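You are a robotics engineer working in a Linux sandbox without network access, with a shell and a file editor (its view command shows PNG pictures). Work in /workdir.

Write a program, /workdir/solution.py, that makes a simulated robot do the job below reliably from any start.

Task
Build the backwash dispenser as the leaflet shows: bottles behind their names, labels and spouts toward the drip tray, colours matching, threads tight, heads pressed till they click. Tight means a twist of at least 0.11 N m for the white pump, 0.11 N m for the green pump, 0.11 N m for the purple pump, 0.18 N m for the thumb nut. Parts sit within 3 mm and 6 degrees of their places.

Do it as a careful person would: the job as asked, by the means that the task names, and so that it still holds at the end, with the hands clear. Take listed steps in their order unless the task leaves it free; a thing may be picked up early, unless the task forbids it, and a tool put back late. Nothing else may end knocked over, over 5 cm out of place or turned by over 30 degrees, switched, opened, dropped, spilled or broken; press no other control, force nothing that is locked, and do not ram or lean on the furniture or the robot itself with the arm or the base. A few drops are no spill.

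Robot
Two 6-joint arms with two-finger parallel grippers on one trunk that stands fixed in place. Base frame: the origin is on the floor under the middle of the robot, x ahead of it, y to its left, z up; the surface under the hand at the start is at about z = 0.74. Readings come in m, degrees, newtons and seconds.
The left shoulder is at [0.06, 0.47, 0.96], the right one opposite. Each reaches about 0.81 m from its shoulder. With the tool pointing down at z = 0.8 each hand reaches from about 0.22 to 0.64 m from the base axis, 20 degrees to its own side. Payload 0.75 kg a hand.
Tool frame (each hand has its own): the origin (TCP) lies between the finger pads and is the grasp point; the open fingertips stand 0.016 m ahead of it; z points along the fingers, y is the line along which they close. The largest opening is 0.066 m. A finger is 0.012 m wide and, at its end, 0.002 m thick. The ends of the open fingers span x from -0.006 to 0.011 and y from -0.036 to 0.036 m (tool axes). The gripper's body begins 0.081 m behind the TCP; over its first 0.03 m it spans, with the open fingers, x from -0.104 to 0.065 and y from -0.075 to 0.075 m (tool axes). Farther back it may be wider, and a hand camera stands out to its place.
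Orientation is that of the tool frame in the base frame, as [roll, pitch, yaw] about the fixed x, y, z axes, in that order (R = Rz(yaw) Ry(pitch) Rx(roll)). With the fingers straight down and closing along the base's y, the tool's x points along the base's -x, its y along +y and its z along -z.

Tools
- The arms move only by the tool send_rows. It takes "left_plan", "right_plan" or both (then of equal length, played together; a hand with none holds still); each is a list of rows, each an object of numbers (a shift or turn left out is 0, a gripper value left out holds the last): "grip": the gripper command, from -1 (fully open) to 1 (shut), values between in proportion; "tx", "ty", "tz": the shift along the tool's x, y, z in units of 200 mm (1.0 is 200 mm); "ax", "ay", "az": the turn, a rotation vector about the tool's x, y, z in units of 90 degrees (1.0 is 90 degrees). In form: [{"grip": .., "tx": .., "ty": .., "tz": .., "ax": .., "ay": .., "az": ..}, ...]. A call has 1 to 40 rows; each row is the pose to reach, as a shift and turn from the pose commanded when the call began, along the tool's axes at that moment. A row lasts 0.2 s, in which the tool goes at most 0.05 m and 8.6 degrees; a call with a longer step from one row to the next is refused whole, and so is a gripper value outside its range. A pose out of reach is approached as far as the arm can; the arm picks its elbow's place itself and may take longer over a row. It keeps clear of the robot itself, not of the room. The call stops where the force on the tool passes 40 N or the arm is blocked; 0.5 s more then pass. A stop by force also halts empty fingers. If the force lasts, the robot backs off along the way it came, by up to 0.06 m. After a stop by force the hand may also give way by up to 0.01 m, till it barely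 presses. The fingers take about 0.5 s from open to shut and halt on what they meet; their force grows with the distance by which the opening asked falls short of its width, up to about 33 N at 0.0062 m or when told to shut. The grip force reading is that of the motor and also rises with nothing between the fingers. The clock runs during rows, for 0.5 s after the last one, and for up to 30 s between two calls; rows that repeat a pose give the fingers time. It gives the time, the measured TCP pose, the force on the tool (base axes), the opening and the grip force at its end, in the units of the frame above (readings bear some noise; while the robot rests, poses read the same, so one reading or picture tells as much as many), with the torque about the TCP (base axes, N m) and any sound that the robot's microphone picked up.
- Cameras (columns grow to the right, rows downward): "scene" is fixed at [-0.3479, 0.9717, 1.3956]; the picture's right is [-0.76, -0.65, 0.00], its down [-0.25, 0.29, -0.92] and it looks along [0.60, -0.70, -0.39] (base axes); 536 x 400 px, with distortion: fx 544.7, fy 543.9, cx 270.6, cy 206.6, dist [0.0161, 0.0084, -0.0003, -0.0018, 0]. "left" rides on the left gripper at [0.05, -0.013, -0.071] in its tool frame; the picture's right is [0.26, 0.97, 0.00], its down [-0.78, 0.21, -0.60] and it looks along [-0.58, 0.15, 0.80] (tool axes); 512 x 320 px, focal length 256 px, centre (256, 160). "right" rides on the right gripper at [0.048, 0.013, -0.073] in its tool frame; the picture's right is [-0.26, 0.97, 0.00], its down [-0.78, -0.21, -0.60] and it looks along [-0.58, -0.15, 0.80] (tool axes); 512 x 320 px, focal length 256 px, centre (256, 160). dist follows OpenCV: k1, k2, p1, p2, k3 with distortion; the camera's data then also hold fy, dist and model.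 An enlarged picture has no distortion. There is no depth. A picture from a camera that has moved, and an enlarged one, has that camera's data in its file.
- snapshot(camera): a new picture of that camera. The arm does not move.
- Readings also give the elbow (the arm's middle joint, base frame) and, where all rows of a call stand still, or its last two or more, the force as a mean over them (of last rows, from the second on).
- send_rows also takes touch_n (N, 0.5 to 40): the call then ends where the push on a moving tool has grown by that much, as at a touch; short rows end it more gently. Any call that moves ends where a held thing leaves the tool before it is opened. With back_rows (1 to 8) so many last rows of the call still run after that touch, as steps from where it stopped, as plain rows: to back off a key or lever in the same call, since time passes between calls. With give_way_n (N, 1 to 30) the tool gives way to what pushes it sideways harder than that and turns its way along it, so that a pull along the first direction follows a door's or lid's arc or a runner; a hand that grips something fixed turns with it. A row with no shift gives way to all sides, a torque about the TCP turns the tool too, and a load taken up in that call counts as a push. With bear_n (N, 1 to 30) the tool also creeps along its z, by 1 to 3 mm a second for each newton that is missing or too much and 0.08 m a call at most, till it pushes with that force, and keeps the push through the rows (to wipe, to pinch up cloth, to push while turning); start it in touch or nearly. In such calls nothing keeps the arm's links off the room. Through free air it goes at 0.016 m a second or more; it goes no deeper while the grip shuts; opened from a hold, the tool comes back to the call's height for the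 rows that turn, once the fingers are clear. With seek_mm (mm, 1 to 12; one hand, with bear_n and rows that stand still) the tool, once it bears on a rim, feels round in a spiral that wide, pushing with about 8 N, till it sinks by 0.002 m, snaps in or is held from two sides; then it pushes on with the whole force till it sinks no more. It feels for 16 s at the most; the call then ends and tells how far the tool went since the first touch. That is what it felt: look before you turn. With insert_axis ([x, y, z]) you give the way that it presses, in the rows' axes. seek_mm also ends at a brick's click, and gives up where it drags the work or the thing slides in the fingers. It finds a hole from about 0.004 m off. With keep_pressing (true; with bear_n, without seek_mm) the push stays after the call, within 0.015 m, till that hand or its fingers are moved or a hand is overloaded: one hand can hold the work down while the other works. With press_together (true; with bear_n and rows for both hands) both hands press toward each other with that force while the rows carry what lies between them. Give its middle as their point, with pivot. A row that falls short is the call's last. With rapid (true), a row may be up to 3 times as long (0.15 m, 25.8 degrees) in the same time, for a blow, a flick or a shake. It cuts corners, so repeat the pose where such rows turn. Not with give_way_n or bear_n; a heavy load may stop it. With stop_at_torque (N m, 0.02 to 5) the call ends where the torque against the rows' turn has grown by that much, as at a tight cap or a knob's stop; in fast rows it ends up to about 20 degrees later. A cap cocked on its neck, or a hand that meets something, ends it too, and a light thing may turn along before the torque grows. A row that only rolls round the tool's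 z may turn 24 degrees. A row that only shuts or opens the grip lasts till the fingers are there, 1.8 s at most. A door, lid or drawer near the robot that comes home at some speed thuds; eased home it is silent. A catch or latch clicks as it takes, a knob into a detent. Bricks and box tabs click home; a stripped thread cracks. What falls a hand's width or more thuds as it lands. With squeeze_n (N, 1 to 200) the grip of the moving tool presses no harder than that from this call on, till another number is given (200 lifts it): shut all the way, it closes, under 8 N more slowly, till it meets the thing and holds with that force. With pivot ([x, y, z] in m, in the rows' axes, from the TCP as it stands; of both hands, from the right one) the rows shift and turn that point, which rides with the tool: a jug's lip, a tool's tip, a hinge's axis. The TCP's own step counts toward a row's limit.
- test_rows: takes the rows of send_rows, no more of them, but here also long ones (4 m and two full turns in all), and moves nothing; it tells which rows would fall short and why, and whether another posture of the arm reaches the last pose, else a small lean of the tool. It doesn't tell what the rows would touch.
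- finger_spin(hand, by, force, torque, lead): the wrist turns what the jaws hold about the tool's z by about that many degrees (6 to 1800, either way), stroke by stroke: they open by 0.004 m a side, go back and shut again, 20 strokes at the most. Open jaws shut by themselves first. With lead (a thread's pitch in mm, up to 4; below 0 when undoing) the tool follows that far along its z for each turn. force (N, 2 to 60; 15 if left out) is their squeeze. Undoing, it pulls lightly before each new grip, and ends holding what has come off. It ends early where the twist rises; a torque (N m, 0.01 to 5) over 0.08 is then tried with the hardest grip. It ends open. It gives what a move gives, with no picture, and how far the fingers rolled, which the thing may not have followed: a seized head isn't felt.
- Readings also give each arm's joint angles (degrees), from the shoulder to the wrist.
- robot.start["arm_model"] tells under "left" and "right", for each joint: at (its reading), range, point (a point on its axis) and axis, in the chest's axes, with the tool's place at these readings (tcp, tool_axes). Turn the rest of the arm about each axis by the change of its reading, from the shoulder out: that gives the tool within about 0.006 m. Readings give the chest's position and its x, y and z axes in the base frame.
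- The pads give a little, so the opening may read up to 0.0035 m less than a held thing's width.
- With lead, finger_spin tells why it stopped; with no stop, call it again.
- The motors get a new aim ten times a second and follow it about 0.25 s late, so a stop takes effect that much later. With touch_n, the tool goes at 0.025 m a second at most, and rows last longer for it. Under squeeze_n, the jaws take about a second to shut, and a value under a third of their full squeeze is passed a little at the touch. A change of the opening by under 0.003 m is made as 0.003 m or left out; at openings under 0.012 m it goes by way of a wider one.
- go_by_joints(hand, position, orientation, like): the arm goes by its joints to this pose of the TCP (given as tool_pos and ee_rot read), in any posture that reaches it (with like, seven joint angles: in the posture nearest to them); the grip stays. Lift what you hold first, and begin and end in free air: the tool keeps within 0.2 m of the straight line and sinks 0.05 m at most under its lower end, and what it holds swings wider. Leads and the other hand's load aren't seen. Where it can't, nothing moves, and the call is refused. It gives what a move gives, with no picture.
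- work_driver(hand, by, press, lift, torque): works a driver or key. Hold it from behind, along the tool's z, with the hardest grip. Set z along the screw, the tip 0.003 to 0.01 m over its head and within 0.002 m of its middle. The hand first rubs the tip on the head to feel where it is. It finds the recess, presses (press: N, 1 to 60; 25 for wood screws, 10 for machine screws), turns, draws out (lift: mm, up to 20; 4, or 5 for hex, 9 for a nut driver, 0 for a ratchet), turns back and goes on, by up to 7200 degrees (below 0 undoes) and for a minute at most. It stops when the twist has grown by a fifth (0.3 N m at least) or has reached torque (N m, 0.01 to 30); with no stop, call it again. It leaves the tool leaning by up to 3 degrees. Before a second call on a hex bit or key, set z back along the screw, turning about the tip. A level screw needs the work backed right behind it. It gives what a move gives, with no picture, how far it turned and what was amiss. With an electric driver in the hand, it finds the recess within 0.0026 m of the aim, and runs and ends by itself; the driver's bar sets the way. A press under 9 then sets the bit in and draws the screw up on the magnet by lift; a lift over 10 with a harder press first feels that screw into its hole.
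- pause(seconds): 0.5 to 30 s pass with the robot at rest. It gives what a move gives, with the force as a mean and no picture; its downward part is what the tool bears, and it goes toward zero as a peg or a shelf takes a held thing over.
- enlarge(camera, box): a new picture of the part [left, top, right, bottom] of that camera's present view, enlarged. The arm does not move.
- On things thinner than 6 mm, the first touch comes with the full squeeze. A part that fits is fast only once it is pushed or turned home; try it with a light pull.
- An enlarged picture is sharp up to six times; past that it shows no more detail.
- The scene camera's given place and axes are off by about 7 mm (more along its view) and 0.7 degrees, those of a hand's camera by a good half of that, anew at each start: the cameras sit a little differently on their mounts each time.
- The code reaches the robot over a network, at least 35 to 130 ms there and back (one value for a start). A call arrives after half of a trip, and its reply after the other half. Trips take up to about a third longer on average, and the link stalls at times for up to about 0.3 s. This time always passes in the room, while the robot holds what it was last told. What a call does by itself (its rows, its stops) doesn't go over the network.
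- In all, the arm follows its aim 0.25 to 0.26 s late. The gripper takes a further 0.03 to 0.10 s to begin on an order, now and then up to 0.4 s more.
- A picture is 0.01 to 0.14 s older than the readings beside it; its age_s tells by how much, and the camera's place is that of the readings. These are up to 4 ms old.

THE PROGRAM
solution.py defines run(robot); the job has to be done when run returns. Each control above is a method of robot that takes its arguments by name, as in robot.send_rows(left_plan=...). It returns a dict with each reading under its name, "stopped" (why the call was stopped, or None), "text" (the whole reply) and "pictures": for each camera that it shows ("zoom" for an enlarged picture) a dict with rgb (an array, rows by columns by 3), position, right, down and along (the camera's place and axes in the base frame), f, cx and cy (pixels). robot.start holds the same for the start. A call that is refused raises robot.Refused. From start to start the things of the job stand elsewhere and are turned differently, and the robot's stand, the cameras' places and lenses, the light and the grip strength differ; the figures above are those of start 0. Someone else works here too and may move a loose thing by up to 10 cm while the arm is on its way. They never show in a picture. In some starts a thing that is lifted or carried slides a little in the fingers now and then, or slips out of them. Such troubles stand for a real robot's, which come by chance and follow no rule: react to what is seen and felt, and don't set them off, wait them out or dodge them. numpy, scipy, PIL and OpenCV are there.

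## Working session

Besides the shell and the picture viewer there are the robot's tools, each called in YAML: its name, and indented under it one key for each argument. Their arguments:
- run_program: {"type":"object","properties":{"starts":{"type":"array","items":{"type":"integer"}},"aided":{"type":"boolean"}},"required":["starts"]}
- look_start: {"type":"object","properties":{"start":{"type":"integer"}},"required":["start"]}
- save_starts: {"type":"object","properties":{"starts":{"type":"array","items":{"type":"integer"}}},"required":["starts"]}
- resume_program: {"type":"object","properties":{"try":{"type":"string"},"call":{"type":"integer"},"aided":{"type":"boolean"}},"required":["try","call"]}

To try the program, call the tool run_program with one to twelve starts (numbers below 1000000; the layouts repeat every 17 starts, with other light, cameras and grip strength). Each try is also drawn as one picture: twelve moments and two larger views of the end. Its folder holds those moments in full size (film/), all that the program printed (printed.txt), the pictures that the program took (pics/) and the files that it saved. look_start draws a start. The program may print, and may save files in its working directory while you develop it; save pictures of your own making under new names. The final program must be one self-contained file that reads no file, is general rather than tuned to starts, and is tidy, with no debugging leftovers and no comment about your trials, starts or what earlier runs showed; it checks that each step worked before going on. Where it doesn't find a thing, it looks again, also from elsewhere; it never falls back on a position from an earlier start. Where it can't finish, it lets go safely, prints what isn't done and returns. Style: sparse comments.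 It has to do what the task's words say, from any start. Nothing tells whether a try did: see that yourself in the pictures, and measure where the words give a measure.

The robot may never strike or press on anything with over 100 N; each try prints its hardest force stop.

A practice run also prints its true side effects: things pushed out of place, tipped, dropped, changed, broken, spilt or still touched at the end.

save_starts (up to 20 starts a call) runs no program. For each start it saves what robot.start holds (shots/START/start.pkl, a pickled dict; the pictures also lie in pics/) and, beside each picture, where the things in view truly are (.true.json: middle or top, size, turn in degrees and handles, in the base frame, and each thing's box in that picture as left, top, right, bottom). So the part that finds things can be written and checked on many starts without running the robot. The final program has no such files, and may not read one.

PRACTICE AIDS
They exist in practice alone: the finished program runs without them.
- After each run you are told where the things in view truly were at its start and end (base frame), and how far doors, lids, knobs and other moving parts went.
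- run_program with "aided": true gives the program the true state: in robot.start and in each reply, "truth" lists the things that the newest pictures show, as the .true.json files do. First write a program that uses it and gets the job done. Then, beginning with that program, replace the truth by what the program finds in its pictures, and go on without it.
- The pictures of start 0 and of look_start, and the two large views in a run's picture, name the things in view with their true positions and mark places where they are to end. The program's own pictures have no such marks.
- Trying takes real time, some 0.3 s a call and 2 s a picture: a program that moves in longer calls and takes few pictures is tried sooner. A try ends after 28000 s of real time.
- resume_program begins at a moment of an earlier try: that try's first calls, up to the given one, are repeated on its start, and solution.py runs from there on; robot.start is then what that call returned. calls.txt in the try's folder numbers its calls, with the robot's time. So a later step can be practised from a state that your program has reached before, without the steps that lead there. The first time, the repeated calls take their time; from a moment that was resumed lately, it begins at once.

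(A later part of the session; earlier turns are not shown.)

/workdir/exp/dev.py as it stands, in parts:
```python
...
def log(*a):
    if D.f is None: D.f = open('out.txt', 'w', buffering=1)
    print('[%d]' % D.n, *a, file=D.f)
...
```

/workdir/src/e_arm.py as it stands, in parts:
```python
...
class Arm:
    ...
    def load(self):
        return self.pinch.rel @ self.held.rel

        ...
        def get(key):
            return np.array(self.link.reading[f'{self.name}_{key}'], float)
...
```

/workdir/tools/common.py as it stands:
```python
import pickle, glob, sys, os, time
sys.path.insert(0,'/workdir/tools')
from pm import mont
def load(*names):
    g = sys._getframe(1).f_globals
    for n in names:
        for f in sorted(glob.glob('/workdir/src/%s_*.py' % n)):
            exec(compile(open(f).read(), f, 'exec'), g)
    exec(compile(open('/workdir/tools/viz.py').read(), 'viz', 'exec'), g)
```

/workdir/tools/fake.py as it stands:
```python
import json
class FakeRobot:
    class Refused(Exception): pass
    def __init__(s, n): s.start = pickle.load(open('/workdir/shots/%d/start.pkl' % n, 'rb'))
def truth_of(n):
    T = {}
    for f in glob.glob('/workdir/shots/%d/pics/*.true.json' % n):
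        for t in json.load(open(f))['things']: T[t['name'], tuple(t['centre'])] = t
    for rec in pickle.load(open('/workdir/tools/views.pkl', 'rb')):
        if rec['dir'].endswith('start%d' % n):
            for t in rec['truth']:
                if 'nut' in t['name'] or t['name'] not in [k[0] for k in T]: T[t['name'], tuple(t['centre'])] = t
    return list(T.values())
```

```bash
cd /workdir && cat src/d_fit.py
```

```text
# ---------------------------------------------------------------- fitting shapes to pictures

TONE = np.log(np.arange(256, dtype=np.float32) + 30)


class Picture:
    def __init__(self, data, camera):
        self.rgb = np.array(data['rgb'], np.uint8)
        self.f, self.centre = data['f'], np.array([data['cx'], data['cy']]) - 0.5
        self.size = np.array(self.rgb.shape[1::-1])
        self.camera = camera
        self.tone = cv2.GaussianBlur(TONE[self.rgb], (0, 0), 0.8)
        self.maps, self.tints = {}, None

    def hues(self):
        """Red and blue against green, and green itself, as logarithms."""
        L = np.log(cv2.GaussianBlur(self.rgb.astype(np.float32), (0, 0), 1) + 10)
        return np.dstack([L[..., ::2] - L[..., 1:2], L[..., 1]])

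    def classify(self, cast):
        """Sorts the pixels by how their colour differs from that of the table."""
        table = np.r_[cast, np.percentile(self.hues[..., 2], 85)]
        bare = (norm(self.hues[..., :2] - cast) < 0.03) & (self.hues[..., 2] > table[2] - 0.6)
        if bare.sum() > 4000:
            table = np.median(self.hues[bare], axis=0)
        self.shades = self.hues - table
        r, b, light = np.moveaxis(self.shades, 2, 0)
        grey = (b - r > 0.09) & (b < 0.3) & (r > -0.17) & (b > 0.03)
        self.tints = (WHITE * (grey & (light > -0.3)) | DARK * (grey & (light < -0.15)) | GREEN * ((r < -0.15) & (b < 0.04))
                      | PURPLE * ((b > 0.27) & (r > -0.02)) | BRASS * ((b < -0.35) & (r < 0.27) & (light > -0.9))
                      | WOOD * ((abs(b + 0.26) < 0.15) & (abs(r - 0.15) < 0.08) & (light > -0.8))
                      | AMBER * ((r > np.where(light < -0.6, 0.08, 0.22)) & (b < 0.08) & (b > -1.2 * r - 0.03))
                      | BARE * ((np.hypot(r, b) < 0.045) & (light > -0.7))).astype(np.uint8)

    def at(self, image, X):
        u = np.clip(np.round(self.project(X)), 0, self.size - 1).astype(int)
        return image[u[..., 1], u[..., 0]]

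    def shows(self, X, others):
        return self.inside(self.project(X), 4) & ~hidden(self.camera.p, X, others)

    def local(self, X):
        return apply(inv(self.camera.T), X)

    def project(self, X):
        c = self.local(X)
        return c[..., :2] / np.maximum(c[..., 2:], 1e-3) * self.f + self.centre

    def inside(self, u, margin=2):
        return ((u >= margin) & (u <= self.size - 1 - margin)).all(-1)

    def rays(self, u):
        d = (np.asarray(u, float) - self.centre) / self.f
        return np.concatenate([d, np.ones_like(d[..., :1])], -1) @ self.camera.T[:3, :3].T

    def lift(self, u, z):
        """The points at height z that are seen at the pixels u."""
        d, eye = self.rays(u), self.camera.p
        return eye + d * (z - eye[2]) / np.minimum(d[..., 2:], -1e-3)


def sample(image, u):
    u = u.astype(np.float32)
    return cv2.remap(image, u[..., 0], u[..., 1], cv2.INTER_LINEAR, borderMode=cv2.BORDER_REPLICATE)


def hidden(eye, X, bodies, own=None, grow=0.7 * MM):
    out = np.zeros(len(X), bool)
    length = norm(X - eye)
    d = (X - eye) / length[:, None]
    for body in bodies:
        c = body.middle - eye
        near = ~out & (norm(d * np.clip(d @ c, 0, length)[:, None] - c) < body.shape.radius + grow)
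        if near.any() and not (body.eye and norm(body.eye.p - eye) < 0.02):
            W = inv(body.T)
            joined = own is not None and (body is own or body is own.parent)
            out[near] = body.shape.hides(apply(W, eye), apply(W, X[near]), -0.35 * MM if joined else grow)
    return out


def outline(pic, body, others=(), spacing=5.0, margin=3):
    """The visible edge samples of a body: points, picture normals, polarity, weight, curve."""
    E, T = body.shape.edges, body.T
    K = inv(pic.camera.T) @ T
    c = apply(K, E[:, :3])
    z = np.maximum(c[:, 2:], 1e-3)
    t = E[:, 3:6] @ K[:3, :3].T
    step = (t[:, :2] - c[:, :2] / z * t[:, 2:]) / z * pic.f * MM
    stride = 2 ** np.clip(np.round(np.log2(spacing / (norm(step) + 1e-6))), 0, 5)
    keep = (c[:, 2] > 0.02) & (E[:, 12] % stride == 0)
    E, stride, step = E[keep], stride[keep], step[keep]
    view = unit(inv(K)[:3, 3] - E[:, :3])
    side = unit(np.cross(E[:, 3:6], view))
    facing = (side * unit(E[:, 6:9])).sum(1)
    loose = norm(E[:, 6:9]) == 0
    side *= np.where(loose, np.sign(E[:, 9]), np.sign(facing))[:, None]
    local = E[:, :3] + side * np.abs(E[:, 9:10])
    X = apply(T, local)
    u = pic.project(X)
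    n = unit(step[:, ::-1] * (1, -1))
    n *= np.sign(((pic.project(apply(T, local + side * 1e-4)) - u) * n).sum(1))[:, None]
    corner = norm(E[:, 6:9]) > 1.2
    contour = ~corner | (np.abs(facing) > 0.7)
    keep = pic.inside(u, margin) & (contour | (E[:, 9] == 0)) & (np.abs((view * E[:, 3:6]).sum(1)) < 0.96)
    probe = apply(T, local + unit(E[:, 6:9]) * 0.42 * np.abs(E[:, 9:10]))
    keep[keep] = ~hidden(pic.camera.p, probe[keep], [body], body)
    keep[keep] = ~hidden(pic.camera.p, X[keep], [b for b in others if b is not body], body)
    weight = E[:, 11] * np.where(contour, 1, 0.5) * np.minimum(stride, 8) / 8
    return local[keep], n[keep], (E[:, 10] * contour)[keep], weight[keep], E[keep, 13].astype(int)


def balanced(weight, n):
    """Weights under which the short ends of a long thing count nearly as much as its sides."""
    M = np.linalg.inv((n.T * weight) @ n / weight.sum() + 0.07 * np.eye(2))
    even = weight * ((n @ M) * n).sum(1)
    return even * weight.sum() / even.sum()


def edge_peaks(pic, u, n, pol, reach):
    """Offsets and strengths of the picture's edges along each normal."""
    k = np.arange(-reach - 2, reach + 3)
    line = u[:, None] + n[:, None] * k[:, None]
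    along = (n[:, ::-1] * (1.5, -1.5))[:, None]
    tone = sum(sample(pic.tone, line + s * along) for s in (-1, 0, 1)) / 3
    g = (tone[:, 2:] - tone[:, :-2]) / 2
    m = np.sqrt((g * g).mean(2))
    a, b, c = m[:, :-2], m[:, 1:-1], m[:, 2:]
    peak = (b > a) & (b >= c) & (g[:, 1:-1].sum(2) * pol[:, None] >= 0) & pic.inside(line[:, 2:-2], 1)
    offset = k[2:-2] + np.clip(0.5 * (a - c) / np.minimum(a - 2 * b + c, -1e-9), -0.5, 0.5)
    strength = peak * b * b / (b * b + 0.014 ** 2) * (0.6 + 0.4 * b / (b + 0.05))
    best = np.argsort(-strength * np.exp(-0.5 * (offset / reach) ** 2), axis=1)[:, :6]
    return np.take_along_axis(offset, best, 1), np.take_along_axis(strength, best, 1)


class Track:
    """The edges of one body in one picture, with the picture's edges near them."""

    def __init__(self, pic, body, others, reach):
        self.pic, self.body = pic, body
        self.local, self.n, pol, self.weight, self.curve = outline(pic, body, others)
        if len(self.local):
            X = apply(body.T, self.local)
            self.u = pic.project(X)
            self.scale = pic.f * MM / pic.local(X)[:, 2]
            pixels = int(np.clip(reach * np.median(self.scale), 4, 70))
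            self.offset, self.strength = edge_peaks(pic, self.u, self.n, pol, pixels)

    def match(self, blur):
        X = apply(self.body.T, self.local)
        miss = self.offset - ((self.pic.project(X) - self.u) * self.n).sum(1)[:, None]
        sigma = np.hypot(blur * self.scale, 0.6)
        w = self.strength * np.exp(-0.5 * (miss / sigma[:, None]) ** 2)
        total = w.sum(1) + 1e-9
        return X, (w * miss).sum(1) / total, total / (total + 0.15), sigma, w.max(1)

    def equations(self, nodes, blur):
        """The normal equations, allowing for each edge being drawn a little off as a whole."""
        X, miss, trust, sigma, _ = self.match(blur)
        c = self.pic.local(X)
        g = np.c_[self.n, -(self.n * c[:, :2]).sum(1) / c[:, 2]] * self.pic.f / c[:, 2:]
        g = g @ self.pic.camera.T[:3, :3].T
        J = np.zeros((len(X), 6 * len(nodes)))
        for i, node in enumerate(nodes):
            sign = (node in self.body.chain()) - (node in self.pic.camera.chain())
            if sign:
                J[:, 6 * i:6 * i + 6] = sign * np.c_[g, np.cross(X - node.p, g)] @ reframe(node.T)
        A, w = np.c_[J, miss], 0.4 * trust * self.weight / sigma ** 2 * max(1, blur / 0.4) ** 2
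        starts = np.unique(self.curve, return_index=True)[1]
        sums = np.add.reduceat(A * w[:, None], starts)
        slack = np.add.reduceat(w, starts) + 1 / np.hypot(0.15 * self.scale[starts], 0.2) ** 2
        N = (A.T * w) @ A - (sums.T / slack) @ sums
        return N[:-1, :-1], N[:-1, -1]


class Fit:
    """Moves the free nodes (node: prior covariance) till the bodies' edges meet those in the pictures."""

    def __init__(self, pics, bodies, free, others=(), reach=4.0, priors=None, pairs=None):
        self.nodes = list(free)
        priors = {**{node: node.rel for node in free}, **(priors or {})}
        others = list(dict.fromkeys([*bodies, *others]))
        P = np.zeros((6 * len(free),) * 2)
        for i, node in enumerate(free):
            P[6 * i:6 * i + 6, 6 * i:6 * i + 6] = np.linalg.inv(free[node])
        self.H = P
        for span, blurs in ((reach, np.geomspace(reach / 2, 0.4, 7)), (1.5, (0.4, 0.3, 0.2, 0.2, 0.2))):
            tracks = [Track(pic, body, others, span) for pic, body in pairs or itertools.product(pics, bodies)]
            self.tracks = [t for t in tracks if len(t.local)]
            for blur in blurs if free else ():
                H = P
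                b = P @ np.concatenate([twist(inv(node.rel) @ priors[node]) for node in free])
                for track in self.tracks:
                    dH, db = track.equations(self.nodes, blur)
                    H, b = H + dH, b + db
                for node, d in zip(free, np.linalg.solve(H, b).reshape(-1, 6)):
                    node.rel = node.rel @ untwist(d)
                self.H = H
        self.seen, self.found = {}, {}
        for track in self.tracks:
            hit = np.minimum(track.match(0.35)[4] / 0.4, 1)
            self.seen[track.body] = self.seen.get(track.body, 0) + track.weight.sum()
            self.found[track.body] = self.found.get(track.body, 0) + balanced(track.weight, track.n) @ hit

    def score(self, body):
        """The share of the body's visible edges that the pictures bear out."""
        return self.found.get(body, 0) / (self.seen.get(body, 0) + 1.0)

    def cov(self, node):
        i = 6 * self.nodes.index(node)
        return np.linalg.inv(self.H)[i:i + 6, i:i + 6]


def edge_maps(pic, level):
    """How strongly each place of the reduced picture shows an edge: 16 signed, then 8 unsigned directions."""
    if level not in pic.maps:
        tone = pic.tone
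        if level > 1:
            tone = cv2.resize(tone, None, fx=1 / level, fy=1 / level, interpolation=cv2.INTER_AREA)
        g = (cv2.Sobel(tone, cv2.CV_32F, 1, 0) + 1j * cv2.Sobel(tone, cv2.CV_32F, 0, 1)) / 8
        g = np.take_along_axis(g, np.abs(g).argmax(2)[..., None], 2)[..., 0]
        m = np.abs(g) + 1e-9
        strength = m * m / (m * m + 0.025 ** 2) * (0.6 + 0.4 * m / (m + 0.08))
        maps = [strength * np.maximum((g * np.exp(-1j * np.pi * k / 8)).real / m, 0) ** 8 for k in range(16)]
        maps += [np.maximum(maps[k], maps[k + 8]) for k in range(8)]
        cross = cv2.getStructuringElement(cv2.MORPH_CROSS, (3, 3))
        pic.maps[level] = np.array([cv2.GaussianBlur(cv2.dilate(m.astype(np.float32), cross), (0, 0), 0.7)
                                    for m in maps])
    return pic.maps[level]


def search(pic, body, poses, reach, others=(), grain=2.0, keep=4, on_table=True):
    """Slides the body's outline, in each pose, over the picture; gives the best poses with their scores."""
    home, found = body.rel, []
    scale = pic.f * MM / max(pic.local(apply(poses[0], body.shape.middle))[2], 0.03)
    level = 2 ** int(np.clip(np.round(np.log2(grain * scale / 1.5)), 0, 4))
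    R = int(reach * scale / level) + 1
    maps, painted = edge_maps(pic, level), pic.tints is not None and len(body.tints)
    if painted:
        tints, layer = np.unique(body.tints, return_inverse=True)
        maps = np.r_[maps, [cv2.resize(np.float32(pic.tints & t > 0), maps.shape[:0:-1], interpolation=cv2.INTER_AREA)
                            for t in tints]]
    maps = np.pad(maps, ((0, 0), (2 * R + 2,) * 2, (2 * R + 2,) * 2), constant_values=0.25)
    for T in poses:
        body.T = T
        local, n, pol, weight, _ = outline(pic, body, others, 4.0 * level, -R * level)
        if len(local) < 6:
            continue
        k = np.round(np.arctan2(n[:, 1], n[:, 0]) * 8 / np.pi).astype(int)
        k = np.where(pol == 0, 16 + k % 8, (k + 8 * (pol < 0)) % 16)
        weight = balanced(weight, n)
        if painted:
            on = pic.inside(pic.project(apply(T, body.shape.spots)), -R * level)
            local, k = np.r_[local, body.shape.spots[on]], np.r_[k, 24 + layer[on]]
            weight = np.r_[weight, np.full(on.sum(), 0.4 * weight.sum() / len(on))]
        u = np.round((pic.project(apply(T, local)) + 0.5) / level - 0.5).astype(int) + R + 2
        total = np.zeros((2 * R + 1,) * 2, np.float32)
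        for (x, y), j, w in zip(u, k, weight):
            total += np.float32(w) * maps[j, y:y + 2 * R + 1, x:x + 2 * R + 1]
        total /= weight.sum() + 1.0
        tops = np.argwhere(total >= ndimage.maximum_filter(total, 5))
        for y, x in tops[np.argsort(-total[tuple(tops.T)])[:keep]]:
            to = pic.project(body.middle) + (np.array([x, y]) - R) * level
            if on_table:
                to = pic.lift(to, body.middle[2])
            else:
                to = pic.camera.p + pic.rays(to) * pic.local(body.middle)[2]
            found.append((total[y, x], shift(*to - body.middle) @ T))
    body.rel = home
    best, ends = [], np.array([body.shape.lo, body.shape.hi])
    for score, T in sorted(found, key=lambda f: -f[0]):
        if len(best) < keep and all(norm(apply(T, ends) - apply(B, ends)).max() > 3 * grain * MM for _, B in best):
            best.append((score, T))
    return best
```

```bash
cd /workdir && cat src/h_find.py; cat tools/o.sh tools/ed.py tools/w.py; cat tmp/m23.py
```

```text
# ---------------------------------------------------------------- finding things

# For each kind: the tint of its bulk, that patch's height, least width and greatest distance from the middle (mm),
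# and the step and period of the turns to try.
LOOKS = dict(holder=(WOOD, 105, 18, 90, 6, 180), bottle=(AMBER, 70, 25, 45, 10, 90),
             bar=(WHITE, 22, 20, 130, 3, 180), tray=(DARK, 10, 25, 95, 4, 180), grid=(WHITE | DARK, 12, 20, 95, 4, 180),
             pump=(OWN, 20, 13, 16, 6, 360), head=(OWN, 14, 12, 12, 12, 360), nut=(BRASS, 12, 10, 14, 360, 360))
SMALL = ('pump', 'head', 'nut')
LABELS = dict(white=((-0.04, 0.07), 0.055), green=((-0.29, -0.15), 0.15), purple=((0.13, 0.5), 0.22))


def restings(kind):
    """How a thing lies, with its bulk over the origin."""
    if kind == 'pump':
        return [shift(z=z * MM) @ turn(EY, tilt) @ shift(z=-10 * MM)
                for z, tilt in ((17, 83), (17, 91), (17, 101), (29, 76))]
    return [shift(z=z * MM) for z in ((14, 0) if kind == 'bar' else (0,))]


def looseness(part, mm=4.0, degrees=5.0):
    if part.kind == 'pump':
        return spread(mm, (degrees, degrees, 0.01))
    return spread((mm, mm, 0.2), (0.1, 0.1, 0.01 if part.kind == 'nut' else degrees))


def overlap(a, b):
    """How deep two bodies reach into each other, in mm."""
    if norm(a.middle - b.middle) > a.shape.radius + b.shape.radius + 0.01:
        return -10.0
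    return -min(u.shape.distance(apply(inv(u.T) @ v.T, v.shape.points)).min() for u, v in ((a, b), (b, a))) / MM


def silhouette(pic, bodies):
    mask = np.zeros(pic.size[::-1], np.uint8)
    for body in bodies:
        for hull in body.shape.hulls:
            X = apply(body.T, hull)
            if pic.local(X)[:, 2].max() > 0:
                cv2.fillConvexPoly(mask, cv2.convexHull(np.clip(pic.project(X), -3e4, 3e4).astype(np.int32)), 1)
    return cv2.dilate(mask, np.ones((7, 7))) > 0


class World(Bearings):
    """Knows where the things are; self.things holds those that are found."""

    def __init__(self, robot):
        super().__init__(robot)
        kinds = ['holder', 'bottle', 'bottle', 'bottle', 'tray', 'grid', 'bar', 'nut', 'nut']
        self.parts = [Part(kind, np.eye(4)) for kind in kinds]
        self.parts += [Part(kind, np.eye(4), colour) for colour in reversed(TINTS) for kind in ('pump', 'head')]
        self.names = Node(np.eye(4), self.stand, SHAPES['names'])
        self.bench, self.rough = self.stand.T, set()

    def all(self, kind, colour=None):
        return [part for part in self.parts if part.kind == kind and colour in (None, part.colour)]

    def missing(self):
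        return [part for part in self.parts if part not in self.things]

    def solids(self, part):
        return [b for b in self.things if b is not part and b.kind not in ('leaflet', 'rest')]

    def on_bench(self, X, margin=0.0):
        x, y, _ = np.moveaxis(apply(inv(self.bench), X), -1, 0)
        return (x > margin - 0.27) & (x < 0.36 - margin) & (abs(y) < 0.63 - margin)

    def seeds(self, arm, wide, part):
        """Places where the picture shows enough of the part's colour and no known thing accounts for it."""
        tint, height, width, reach = LOOKS[part.kind][:4]
        beneath = ('stand', 'tray', 'holder') if part.kind in SMALL else ()
        known = [arm.fingers, self.names] + [b for b in self.things if b.kind not in beneath]
        X = wide.lift(np.dstack(np.meshgrid(*map(np.arange, wide.size))), TABLE + height * MM)
        mask = (wide.tints & (tint or TINTS[part.colour]) > 0) & ~silhouette(wide, known) & self.on_bench(X, -0.02)
        mask &= norm(X - wide.camera.p) < 0.6
        mask = cv2.morphologyEx(mask.astype(np.uint8), cv2.MORPH_CLOSE, np.ones((5, 5)))
        thick = 2 * cv2.distanceTransform(np.pad(mask, 1), cv2.DIST_L2, 3)[1:-1, 1:-1] * wide.local(X)[..., 2] / wide.f
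        merit = np.where(thick > width * MM, np.minimum(thick / (width * MM), 2.2) + thick, 0)
        if part.colour == 'white':
            merit *= np.exp(2 * wide.shades[..., 2])
        for _ in range(3):
            if merit.max() > 0:
                seed = X.reshape(-1, 3)[merit.argmax()]
                merit[norm(X - seed) < max(1.3 * reach, 25) * MM] = 0
                yield seed

    def likeness(self, wide, part, fit):
        """How far edges and colours bear a part out; zero if they speak against it."""
        others, X = self.bodies(part), apply(part.T, part.shape.spots)
        shown = wide.shows(X, others)
        tints = wide.at(wide.tints, X)
        colours = (tints & part.tints > 0)[shown].sum() / max(shown.sum(), 1)
        bare = (tints == BARE)[shown].sum() / max(shown.sum(), 1)
        in_view = wide.shows(apply(part.T, part.shape.edges[::4, :3]), others).mean()
        if (fit.score(part) < 0.74 or colours < 0.35 or in_view < 0.5 or bare > (0.3 if part.kind in SMALL else 0.12)
                or max(overlap(part, b) for b in self.solids(part)) > 8):
            return 0
        if part.kind == 'bar':
            rests = [b for b in self.things if b.kind == 'rest']
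            on_rest = all((np.abs(apply(inv(b.T), part.p)[:2]) < (0.03, 0.1)).all() for b in rests)
            if on_rest != (part.p[2] > TABLE + 7 * MM):
                return 0
        return fit.score(part) + 0.3 * colours

    def locate(self, arm, wide, part, poses, reach):
        """Tries the poses, each slid by up to some mm, and keeps the best if the pictures bear it out."""
        others, hand, best = self.bodies(part), arm.hand.rel, (0, part.T)
        found = search(wide, part, poses, reach, others, 2 if part.kind in SMALL else 4, 3)
        found = [T for score, T in found if score > max(0.3, found[0][0] - 0.08)]
        if not found:
            return False
        pics = arm.enlarge(wide, np.vstack([apply(T, part.shape.corners) for T in found])) or [wide]
        if part.kind not in SMALL:
            step = 1.5 * MM / norm(part.shape.corners[:, :2]).max() / DEG
            poses = [T @ turn(EZ, k * step) for T in found for k in range(-4, 5)]
            found = [T for _, T in search(pics[0], part, poses, 9, others, 1.2, 4)]
        for part.T in found:
            for span in (6, 2.5):
                fit = Fit(pics, [part], {part: looseness(part), arm.hand: spread((1, 1, 2.5), 0.3)}, others, span,
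                          {arm.hand: hand})
            best = max(best, (self.likeness(wide, part, fit), part.T), key=lambda b: b[0])
            arm.hand.rel = hand
        part.T = best[1]
        if best[0]:
            whole = wide.shows(apply(part.T, part.shape.spots), [arm.fingers]).all()
            near = norm(wide.camera.p - part.middle) < 0.42
            (self.rough.discard if whole and near and best[0] > 1.05 else self.rough.add)(part)
        return best[0] > 0

    def discover(self, arm, wide):
        failed = set()
        for part in self.missing():
            _, _, _, reach, step, period = LOOKS[part.kind]
            for seed in () if repr(part) in failed else self.seeds(arm, wide, part):
                poses = [flat(*seed[:2], TABLE, yaw) @ T for T in restings(part.kind) for yaw in range(0, period, step)]
                if self.locate(arm, wide, part, poses, reach):
                    self.things.append(part)
                    break
            else:
                failed.add(repr(part))
        self.read_labels(wide)

    def lose(self, part):
        self.things.remove(part)
        part.attach(None)
        if part.kind == 'bottle':
            part.shape, part.colour, part.faces = SHAPES['bottle'], None, {0, 1, 2, 3}

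    def survey(self, near=None):
        """Looks over the bench, from ever new places, till nothing is missing."""
        X = apply(self.bench, [(x, y, 0.015) for x in np.arange(-0.26, 0.3, 0.03) for y in np.arange(-0.6, 0.61, 0.03)])
        weights = np.ones(len(X)) if near is None else 0.004 + np.exp(-(norm((X - near)[:, :2]) / 0.13) ** 2)
        for view in range(32):
            missing = self.missing()
            if not missing or (view > 15 and missing == self.all('holder')):
                self.parts = [part for part in self.parts if part not in missing]
                self.floor = TABLE
                return
            self.floor = TABLE + (0.13 if any(part.shape.hi[2] > 0.1 for part in missing) else 0.06)
            if view in (10, 20):
                for part in [p for p in self.things if p.kind in SMALL and not p.parent and (view > 10 or p in self.rough)]:
                    self.recheck(part)
                weights = np.sqrt(weights)
            targets = X[self.chance.choice(len(X), 9, p=weights / weights.sum())]
            views = [(self.vantage(arm, X, weights * (0.6 if arm in self.parked else 1), targets,
                                   (0.33 if view < 12 else 0.26,), self.things), arm) for arm in self.arms]
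            (_, q), arm = max(views, key=lambda v: v[0][0])
            self.go(arm, q)
            wide = arm.picture()
            self.discover(arm, wide)
            c = wide.local(X)
            seen = arm.sees(c) * np.minimum(0.33 / norm(c), 1) ** 2
            weights *= 1 - seen * np.where(hidden(arm.camera.p, X, self.things), 0.35, 0.8)
        raise Trouble(f'cannot find: {self.missing()}')

    def view(self, part, arms=None):
        """Takes a wide picture from where the part shows best."""
        X = apply(part.T, part.shape.middle + 1.25 * (part.shape.points[::7] - part.shape.middle))
        X[:, 2] = np.maximum(X[:, 2], TABLE + 0.01)
        far = 0.18 + part.shape.radius * 0.8
        targets = part.middle + self.chance.normal(0, (0.02, 0.02, 0), (2, 3))
        views = [(self.vantage(arm, X, 0.85 if arm in self.parked else 1, targets, (far, 1.3 * far), self.solids(part), far,
                               lambda Q, C: np.minimum(0.7 + np.abs(Q - arm.q).max(1) / 100, 1)), arm)
                 for arm in arms or self.arms]
        (_, q), arm = max(views, key=lambda v: v[0][0])
        self.go(arm, q)
        return arm, arm.picture()

    def recheck(self, part, arms=None):
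        arm, wide = self.view(part, arms)
        poses = [about(part.middle, turn(EZ, k * LOOKS[part.kind][4])) @ part.T for k in (-1, 0, 1)]
        if self.locate(arm, wide, part, poses, LOOKS[part.kind][3] * 0.6 + 20 if part in self.rough else 20):
            self.read_labels(wide)
            return True
        self.lose(part)
        self.discover(arm, wide)
        return False

    def inspect(self, part, arms=None):
        """Looks closely at a part that lies on the bench, and for it if it is gone."""
        for _ in range(3):
            if part in self.things and self.recheck(part, arms):
                return
            self.survey(part.middle)

    def label(self, bottle, face):
        """Points on the label if it is on this face, and the way the face looks."""
        F = bottle.T @ turn(EZ, 90 * face)
        return apply(F, np.array([(-27.5, y, z) for z in range(23, 75, 7) for y in range(-10, 11, 5)]) * MM), -F[:3, 0]

    def read_labels(self, wide):
        bottles = [bottle for bottle in self.all('bottle') if bottle in self.things]
        for bottle in bottles:
            if bottle.shape is SHAPES['labelled']:
                continue
            probe = Node(bottle.T, None, bottle.shape)
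            for span in (8, 3):
                fit = Fit([wide], [probe], {probe: spread((5, 5, 1), (0.3, 0.3, 1))}, self.bodies(bottle), span)
            for face in range(4) if fit.score(probe) > 0.6 else ():
                X, normal = self.label(probe, face)
                shown = wide.shows(X, self.bodies(bottle))
                if shown.mean() > 0.4 and unit(wide.camera.p - X.mean(0)) @ normal > 0.22:
                    shades = wide.at(wide.shades, X[shown])
                    r, b, _ = np.median(shades[shades[:, 2] >= np.median(shades[:, 2])], axis=0)
                    for colour, (hue, slack) in LABELS.items():
                        if norm(np.subtract((r, b), hue)) < slack and self.all('bottle', colour) in ([], [bottle]):
                            bottle.colour, bottle.faces, bottle.shape = colour, {face}, SHAPES['labelled']
                    sure = len(bottles) == 3 and norm(wide.camera.p - bottle.middle) < 0.4
                    if r > 0.03 and b < 0.05 and sure and len(bottle.faces) > 1:
                        bottle.faces.discard(face)
            if len(bottle.faces) == 1:
                bottle.T, bottle.faces = bottle.T @ turn(EZ, 90 * bottle.faces.pop()), {0}
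        unread = [bottle for bottle in self.all('bottle') if not bottle.colour]
        if len(unread) == 1:
            unread[0].colour, = set(LABELS) - {bottle.colour for bottle in self.all('bottle')}

    def seek_label(self, bottle):
        """Looks at the faces not yet seen; tells whether the label is known after that."""
        for face in list(bottle.faces) * 2:
            if face in bottle.faces and not (bottle.colour and len(bottle.faces) == 1):
                X, normal = self.label(bottle, face)
                targets = X.mean(0) + self.chance.normal(0, 0.04, (4, 3))
                views = [(self.vantage(arm, X, 1 / len(X), targets, (0.17, 0.22, 0.3), self.things, 0.3,
                                       lambda Q, C: np.clip(unit(C[:, :3, 3] - X.mean(0)) @ normal - 0.25, 0, 0.3)), arm)
                         for arm in self.arms]
                (gain, q), arm = max(views, key=lambda v: v[0][0])
                if gain > 0.005:
                    self.go(arm, q)
                    self.read_labels(arm.picture())
        return bottle.colour and len(bottle.faces) == 1

    def explore(self):
        self.calibrate()
        self.bench = self.stand.T
        self.bounds = self.stand.p[1] - 0.55, self.stand.p[1] + 0.7
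        self.survey()
        outermost = min(apply(part.T, part.shape.corners)[:, 1].min() for part in self.parts)
        self.bounds = min(self.bounds[0], outermost - 0.13), self.bounds[1]
        for part in self.parts:
            if part in self.rough:
                self.inspect(part)
        bar, = self.all('bar')
        self.things.append(Part('rest', flat(*bar.p[:2], TABLE, yaw_of(bar.T))))
#!/bin/bash
# o.sh run start [from] [to] [pattern]: compact log
awk -v a=${3:-0} -v b=${4:-999999} '{ if (match($0,/^\[[0-9]+\]/)) n=substr($0,2,RLENGTH-2)+0; if (n>=a && n<=b) print }' /workdir/runs/0$1_start$2/out.txt | grep -E "${5:-.}" | sed "s/  */ /g; s/\[ /[/g; s/ \]/]/g; s/'//g; s/array//" | cut -c1-${W:-170}
def ed(f, *pairs):
    import glob
    f, = glob.glob('/workdir/src/%s_*.py' % f) if len(f) == 1 else ['/workdir/' + f]
    s = open(f).read()
    for a, b in zip(pairs[::2], pairs[1::2]):
        if isinstance(a, tuple):
            i = s.index(a[0]); j = s.index(a[1], i + 1) if a[1] else len(s); assert s.count(a[0]) == 1, a
            s = s[:i] + b + s[j:]
        else:
            assert s.count(a) == 1, (s.count(a), a)
            s = s.replace(a, b)
    open(f, 'w').write(s)
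"""w.py cols scale gamma overlay globs...: montage of dev pictures -> tmp/a.png"""
import sys; sys.path.insert(0,'/workdir/tools')
from common import *; load(*'abcdef')
def read(f):
    p=pickle.load(open(f,'rb')); p['rgb']=cv2.imdecode(p['jpg'],1)[...,::-1]; return p
if __name__=='__main__':
    cols,k,g,over=int(sys.argv[1]),float(sys.argv[2]),float(sys.argv[3]),int(sys.argv[4]); ims=[]
    for f in [f for a in sys.argv[5:] for f in sorted(glob.glob(a))]:
        p=read(f); pic=Picture(p,Node(p['H']@p['mount']))
        B=[Part(a,T,c) for a,c,T in p['things']] if over else []
        ims.append((f[5:-4],draw(pic,B,[Node(p['H'],None,finger_shape(round(float(p['gap'])),0.8))],k,g)))
    mont(ims,'/workdir/tmp/a.png',cols)
import sys,traceback; sys.path.insert(0,'tools')
from common import *; load(*'abcdefghij'); exec(open('tools/data.py').read())
class Dry(Fetching):
    s=''
    def take(s,p,m): s.s+=int(m.cost>4.5 or p.kind in('bar','pump'))*(' %s%s:%s%.0f'%(p.kind[:2],(p.colour or ' ')[0].strip(),m.arm.name[0].upper(),m.cost)); s.p=p; return True
    def lift(s,a): pass
    def inspect(s,p): s.rough.discard(p)
    def seek_label(s,p): return True
    def put_down(s,a,g,gap): s.p.T=g; s.s+='>'
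    def drag(s,h,goal):
        s.s+=' DRAG%.0f'%((goal[1,3]-h.p[1])/MM)
        for _ in range(3):
            pl=Planner(s.arms,h,s.space(h)); m=next(filter(None,(pl.along(h.T,[between(h.T,goal,k*j) for k in (1,.75,.5,.25)]) for j in (1,.7,.4))),None)
            s.s+='(%s)'%(m and '%.0f'%m.cost)
            if not m or norm(m.goal[:3,3]-goal[:3,3])<.001: break
            h.T=m.goal
        h.T=goal
def world(n):
    w,_=replay_calibration(n,Dry); T=list(log_of(SURVEYS[n])['truth'].values())
    w.things=[Part(k,P,c) for k,c,P in pickle.load(open('tmp/things%d.pkl'%n,'rb'))]; w.stand=w.things[0]; w.floor=TABLE
    w.things=[b for b in w.things if b.kind not in('bottle','nut')]+[Part(kind_of(t['name']),true_pose(t),colour_of(t['name'])) for t in T if kind_of(t['name']) in('bottle','nut') and abs(t['centre'][1])<.68]
    if n==9: w.things[1].T=w.stand.T@shift(.17)
    w.parts=w.things[2:]
    bar=w.all('bar')[0]; bar.rel[2,3]=TABLE+.014; w.things.append(Part('rest',flat(*bar.p[:2],TABLE,yaw_of(bar.T))))
    w.bounds=min(w.stand.p[1]-.55,min(apply(p.T,p.shape.corners)[:,1].min() for p in w.parts)-.13),w.stand.p[1]+.7
    return w
if __name__=='__main__':
  for n in map(int,sys.argv[1:]):
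    w=world(n); t0=time.time()
    try: w.clear_stand()
    except Trouble as e: w.s+=' [%s]'%e
    for kind in RISE:
        for p in w.all(kind):
            try: w.bring(p)
            except Trouble as e: w.s+=' [%s]'%e
            p.T=w.place(p); p.attach(w.stand)
    print(n,w.s,'%.0fs'%(time.time()-t0),flush=True)
```

```bash
cd /workdir && python -c "
import pickle
L=pickle.load(open('runs/028_start35/log.pkl','rb'))
for c in L['calls']:
    if 'heard' in c.get('text',''): print(c['n'],[k for k in c if not k.startswith(('left','right','chest'))], c.get('heard'))
for k,t in L['truth'].items(): print(k,t['centre'],t['yaw'],t['tilt'],t['n'])
print(set(c['stopped'][:70] for c in L['calls'] if c.get('stopped')))
"; W=200 tools/o.sh 28 35 1049 | tail -22; cat tools/data.py | head -45; cat tmp/m24.py
```

```text
1115 ['n', 'name', 'cmd', 'q', 'opt', 'stopped', 'text', 'clock', 'heard'] snap
shampoo refill bottle [0.622, 0.173, 0.814] -89.0 0 1117
conditioner refill bottle [0.624, 0.103, 0.814] -89.0 0 1117
toner refill bottle [0.627, 0.033, 0.814] -88.0 0 1117
locking bar [0.624, 0.104, 0.852] -87.0 0 1117
drip tray [0.563, 0.101, 0.761] -87.0 0 1117
drip grid [0.562, 0.1, 0.771] 93.0 0 1117
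white pump [0.622, 0.173, 0.833] -179.0 0 1117
white pump head [0.587, -0.234, 0.749] -75.0 0 1117
green pump [0.624, 0.103, 0.833] 173.0 0 1117
green pump head [0.568, -0.397, 0.749] 81.0 0 1117
purple pump [0.627, 0.033, 0.833] -106.0 0 1117
purple pump head [0.611, 0.032, 0.901] -88.0 0 1117
thumb nut 12 [0.469, -0.177, 0.749] 158.0 0 277
thumb nut 13 [0.472, -0.367, 0.749] -143.0 0 342
dispenser stand [0.588, 0.102, 0.804] -88.0 0 1117
pump holder [0.7, -0.18, 0.796] -85.0 0 1117
bar rest [0.606, 0.432, 0.747] -86.0 0 689
leaflet [0.879, 0.148, 0.873] -95.0 0 1049
thumb nut 18 [0.466, -0.177, 0.796] 158.0 0 279
thumb nut 19 [0.409, -0.036, 0.794] 160.0 0 296
thumb nut 20 [0.41, -0.037, 0.749] 160.0 0 294
thumb nut 21 [0.619, 0.231, 0.906] -150.0 1 303
thumb nut 22 [0.619, 0.231, 0.87] 142.0 0 1117
thumb nut 23 [0.472, -0.369, 0.799] -143.0 1 344
thumb nut 24 [0.629, -0.024, 0.87] -53.0 0 1117
{'stopped in row 6 (left hand): the torque grew by the amount asked; the', 'stopped in row 3 (left hand): the torque grew by the amount asked; the', 'stopped in row 9 (left hand): the torque grew by the amount asked; the'}
Refused: row 1 steps farther than a row can; nothing moved
During handling of the above exception, another exception occurred:
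Traceback (most recent call last):
 File "solution.py", line 2256, in run
 try: main(robot)
 ~~~~^^^^^^^
 File "solution.py", line 2339, in run
 arm.wiggle(w.carrying(arm, goal), point, f, rows=5)
 ~~~~~~~~~~^^^^^^^^^^^^^^^^^^^^^^^^^^^^^^^^^^^^^^^^^
 File "solution.py", line 2251, in g
 r = f(*a, **k); log(name, show(r, *a, **k)); return r
 File "solution.py", line 983, in wiggle
 return self.send(poses)
 ~~~~~~~~~^^^^^^^
 File "solution.py", line 873, in send
 reply = self.link.call(send_rows, **{self.name + _plan: rows}, **options)
 File "solution.py", line 2231, in call
 r = _call(self, name, **a)
 File "solution.py", line 1034, in call
 raise Trouble(f{name} was refused: {refusal})
<run_path>.Trouble: send_rows was refused: row 1 steps farther than a row can; nothing moved
[1118] end: real 702 s, cpu 18 s, clock 1531.5
"""exec after load(): access to dev runs"""
_d=open('/workdir/exp/dev.py').read()
exec(_d[_d.index('def ps('):_d.index('def note_truth')])
exec(open('/workdir/tools/fake.py').read())
cv2.setNumThreads(1)
def read(f):
    p=pickle.load(open(f,'rb')); p['rgb']=cv2.imdecode(p['jpg'],1)[...,::-1]; p['file']=f; return p
SURVEYS={int(d.split('start')[1])%17:d for d in sorted(glob.glob('/workdir/runs/01[123]_*'))}
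def log_of(d): return pickle.load(open(d+'/log.pkl','rb'))
def true_parts(d, pumps=False):
    return [Part(kind_of(t['name']),true_pose(t),colour_of(t['name'])) for t in log_of(d)['truth'].values() if abs(t['centre'][1])<0.68 and kind_of(t['name']) not in (None,) + (() if pumps else ('pump',))]
def big_of(f):
    """the tour view f stitched from its 3x3 tiles, as picture data"""
    k=int(f[-10:-5]); p=read(f); Z=[read(f[:-10]+'%05dz.pkl'%(k+1+i)) for i in range(9)]; K=3
    big=np.zeros((320*K,512*K,3),np.uint8)
    for z in Z:
        s=p['f']*K/z['f']; M=np.array([[s,0,p['cx']*K-.5-s*(z['cx']-.5)],[0,s,p['cy']*K-.5-s*(z['cy']-.5)]])
        im=cv2.warpAffine(z['rgb'],M,big.shape[1::-1],flags=cv2.INTER_CUBIC,borderMode=cv2.BORDER_REPLICATE); l,t,r,b=np.array(z['box'])*K; A=im[t:b,l:r]
        B=p['rgb'][t//K:b//K,l//K:r//K]; a=cv2.resize(A,B.shape[1::-1],interpolation=cv2.INTER_AREA); m=(a.max(2)<250)&(B.mean(2)>.7*np.percentile(B.mean(2),95))
        big[t:b,l:r]=np.clip(A*(np.median(B[m]/(a[m]+.5),axis=0) if m.sum()>20 else B.mean()/a.mean()),0,255)
    return dict(p,rgb=big,f=p['f']*K,cx=p['cx']*K,cy=p['cy']*K)
def replay_calibration(n, cls):
    """a world calibrated from the stored stand views of layout n; also gives those views"""
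    d=SURVEYS[n]; w=cls(FakeRobot(n)); ns=[int(l[1:l.index(']')]) for l in open(d+'/out.txt') if 'sight_stand' in l]; views=[]; cache='/workdir/tmp/cal%d.pkl'%n
    for a in w.arms: a.update=lambda a=a: setattr(a.hand,'rel',a.pose(a.q))
    for k in ns:
        z=glob.glob(d+'/p%05dz.pkl'%k); p=read(d+'/p%05dw.pkl'%(k-len(z))); a=w.arms[p['arm']=='right']; views.append(p)
        a.q=p['q']; a.update(); a.camera.rel=p['mount']; a.enlarge=lambda *x:[Picture(read(f),a.camera) for f in z]
        if not os.path.exists(cache): w.sight_stand(a,Picture(p,a.camera),30 if w.sightings else 120)
        del a.enlarge
    if not os.path.exists(cache): pickle.dump((w.stand.T,[(a.errors,a.casts) for a in w.arms]),open(cache,'wb'))
    w.stand.T,E=pickle.load(open(cache,'rb')); w.bench=w.stand.T
    for a,e in zip(w.arms,E): a.errors,a.casts=e
    return w,views
def stage(w,f):
    """makes the arm's camera show the stored tour view f"""
    p=read(f); a=w.arms[p['arm']=='right']; a.q=p['q']; a.fix=np.zeros(6); a.update(); big=[]
    def call(name,camera,box=None):
        if box is None: return dict(pictures={camera:p})
        if not big: big.append(big_of(f))
        l,t,r,b=box; s=512/(r-l); M=np.array([[s/3,0,(0.5/3-l)*s-.5],[0,s/3,(0.5/3-t)*s-.5]])
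        return dict(pictures=dict(zoom=dict(rgb=cv2.warpAffine(cv2.GaussianBlur(big[0]['rgb'],(0,0),max(.3,1.2/s)),M,(512,320),flags=cv2.INTER_CUBIC),f=p['f']*s,cx=(p['cx']-l)*s,cy=(p['cy']-t)*s)))
    w.link.call=call; return a
import sys; sys.argv=sys.argv[:1]
exec(open('tmp/m23.py').read())
np.set_printoptions(precision=0, suppress=True, linewidth=200)
for n in range(17):
    w=world(n); bar,=w.all('bar'); arm=w.arms[0]
    if bar.T[0,0]<0: bar.T=bar.T@turn(EZ,180)
    s='%2d stand %.3f %.3f %3.0f bar %.3f %.3f %3.0f |'%(n,*w.stand.p[:2],yaw_of(w.stand.T),*bar.p[:2],yaw_of(bar.T))
    for T in (bar.T,w.place(bar)):
        for y,skew in ((35,0),(35,10),(60,0),(60,10)):
            H=np.array([[shift(z=z)@T@pinch((0,y,4),turn(EY,-skew)@pointing(-90,t),6) for t in range(-20,71,5)] for z in (0,.04)])
            c=strain(arm.ik(H)).max(0); s+=' %4.1f(%2d)'%(c.min(),c.argmin()*5-20)
        s+=' |'
    print(s)
```

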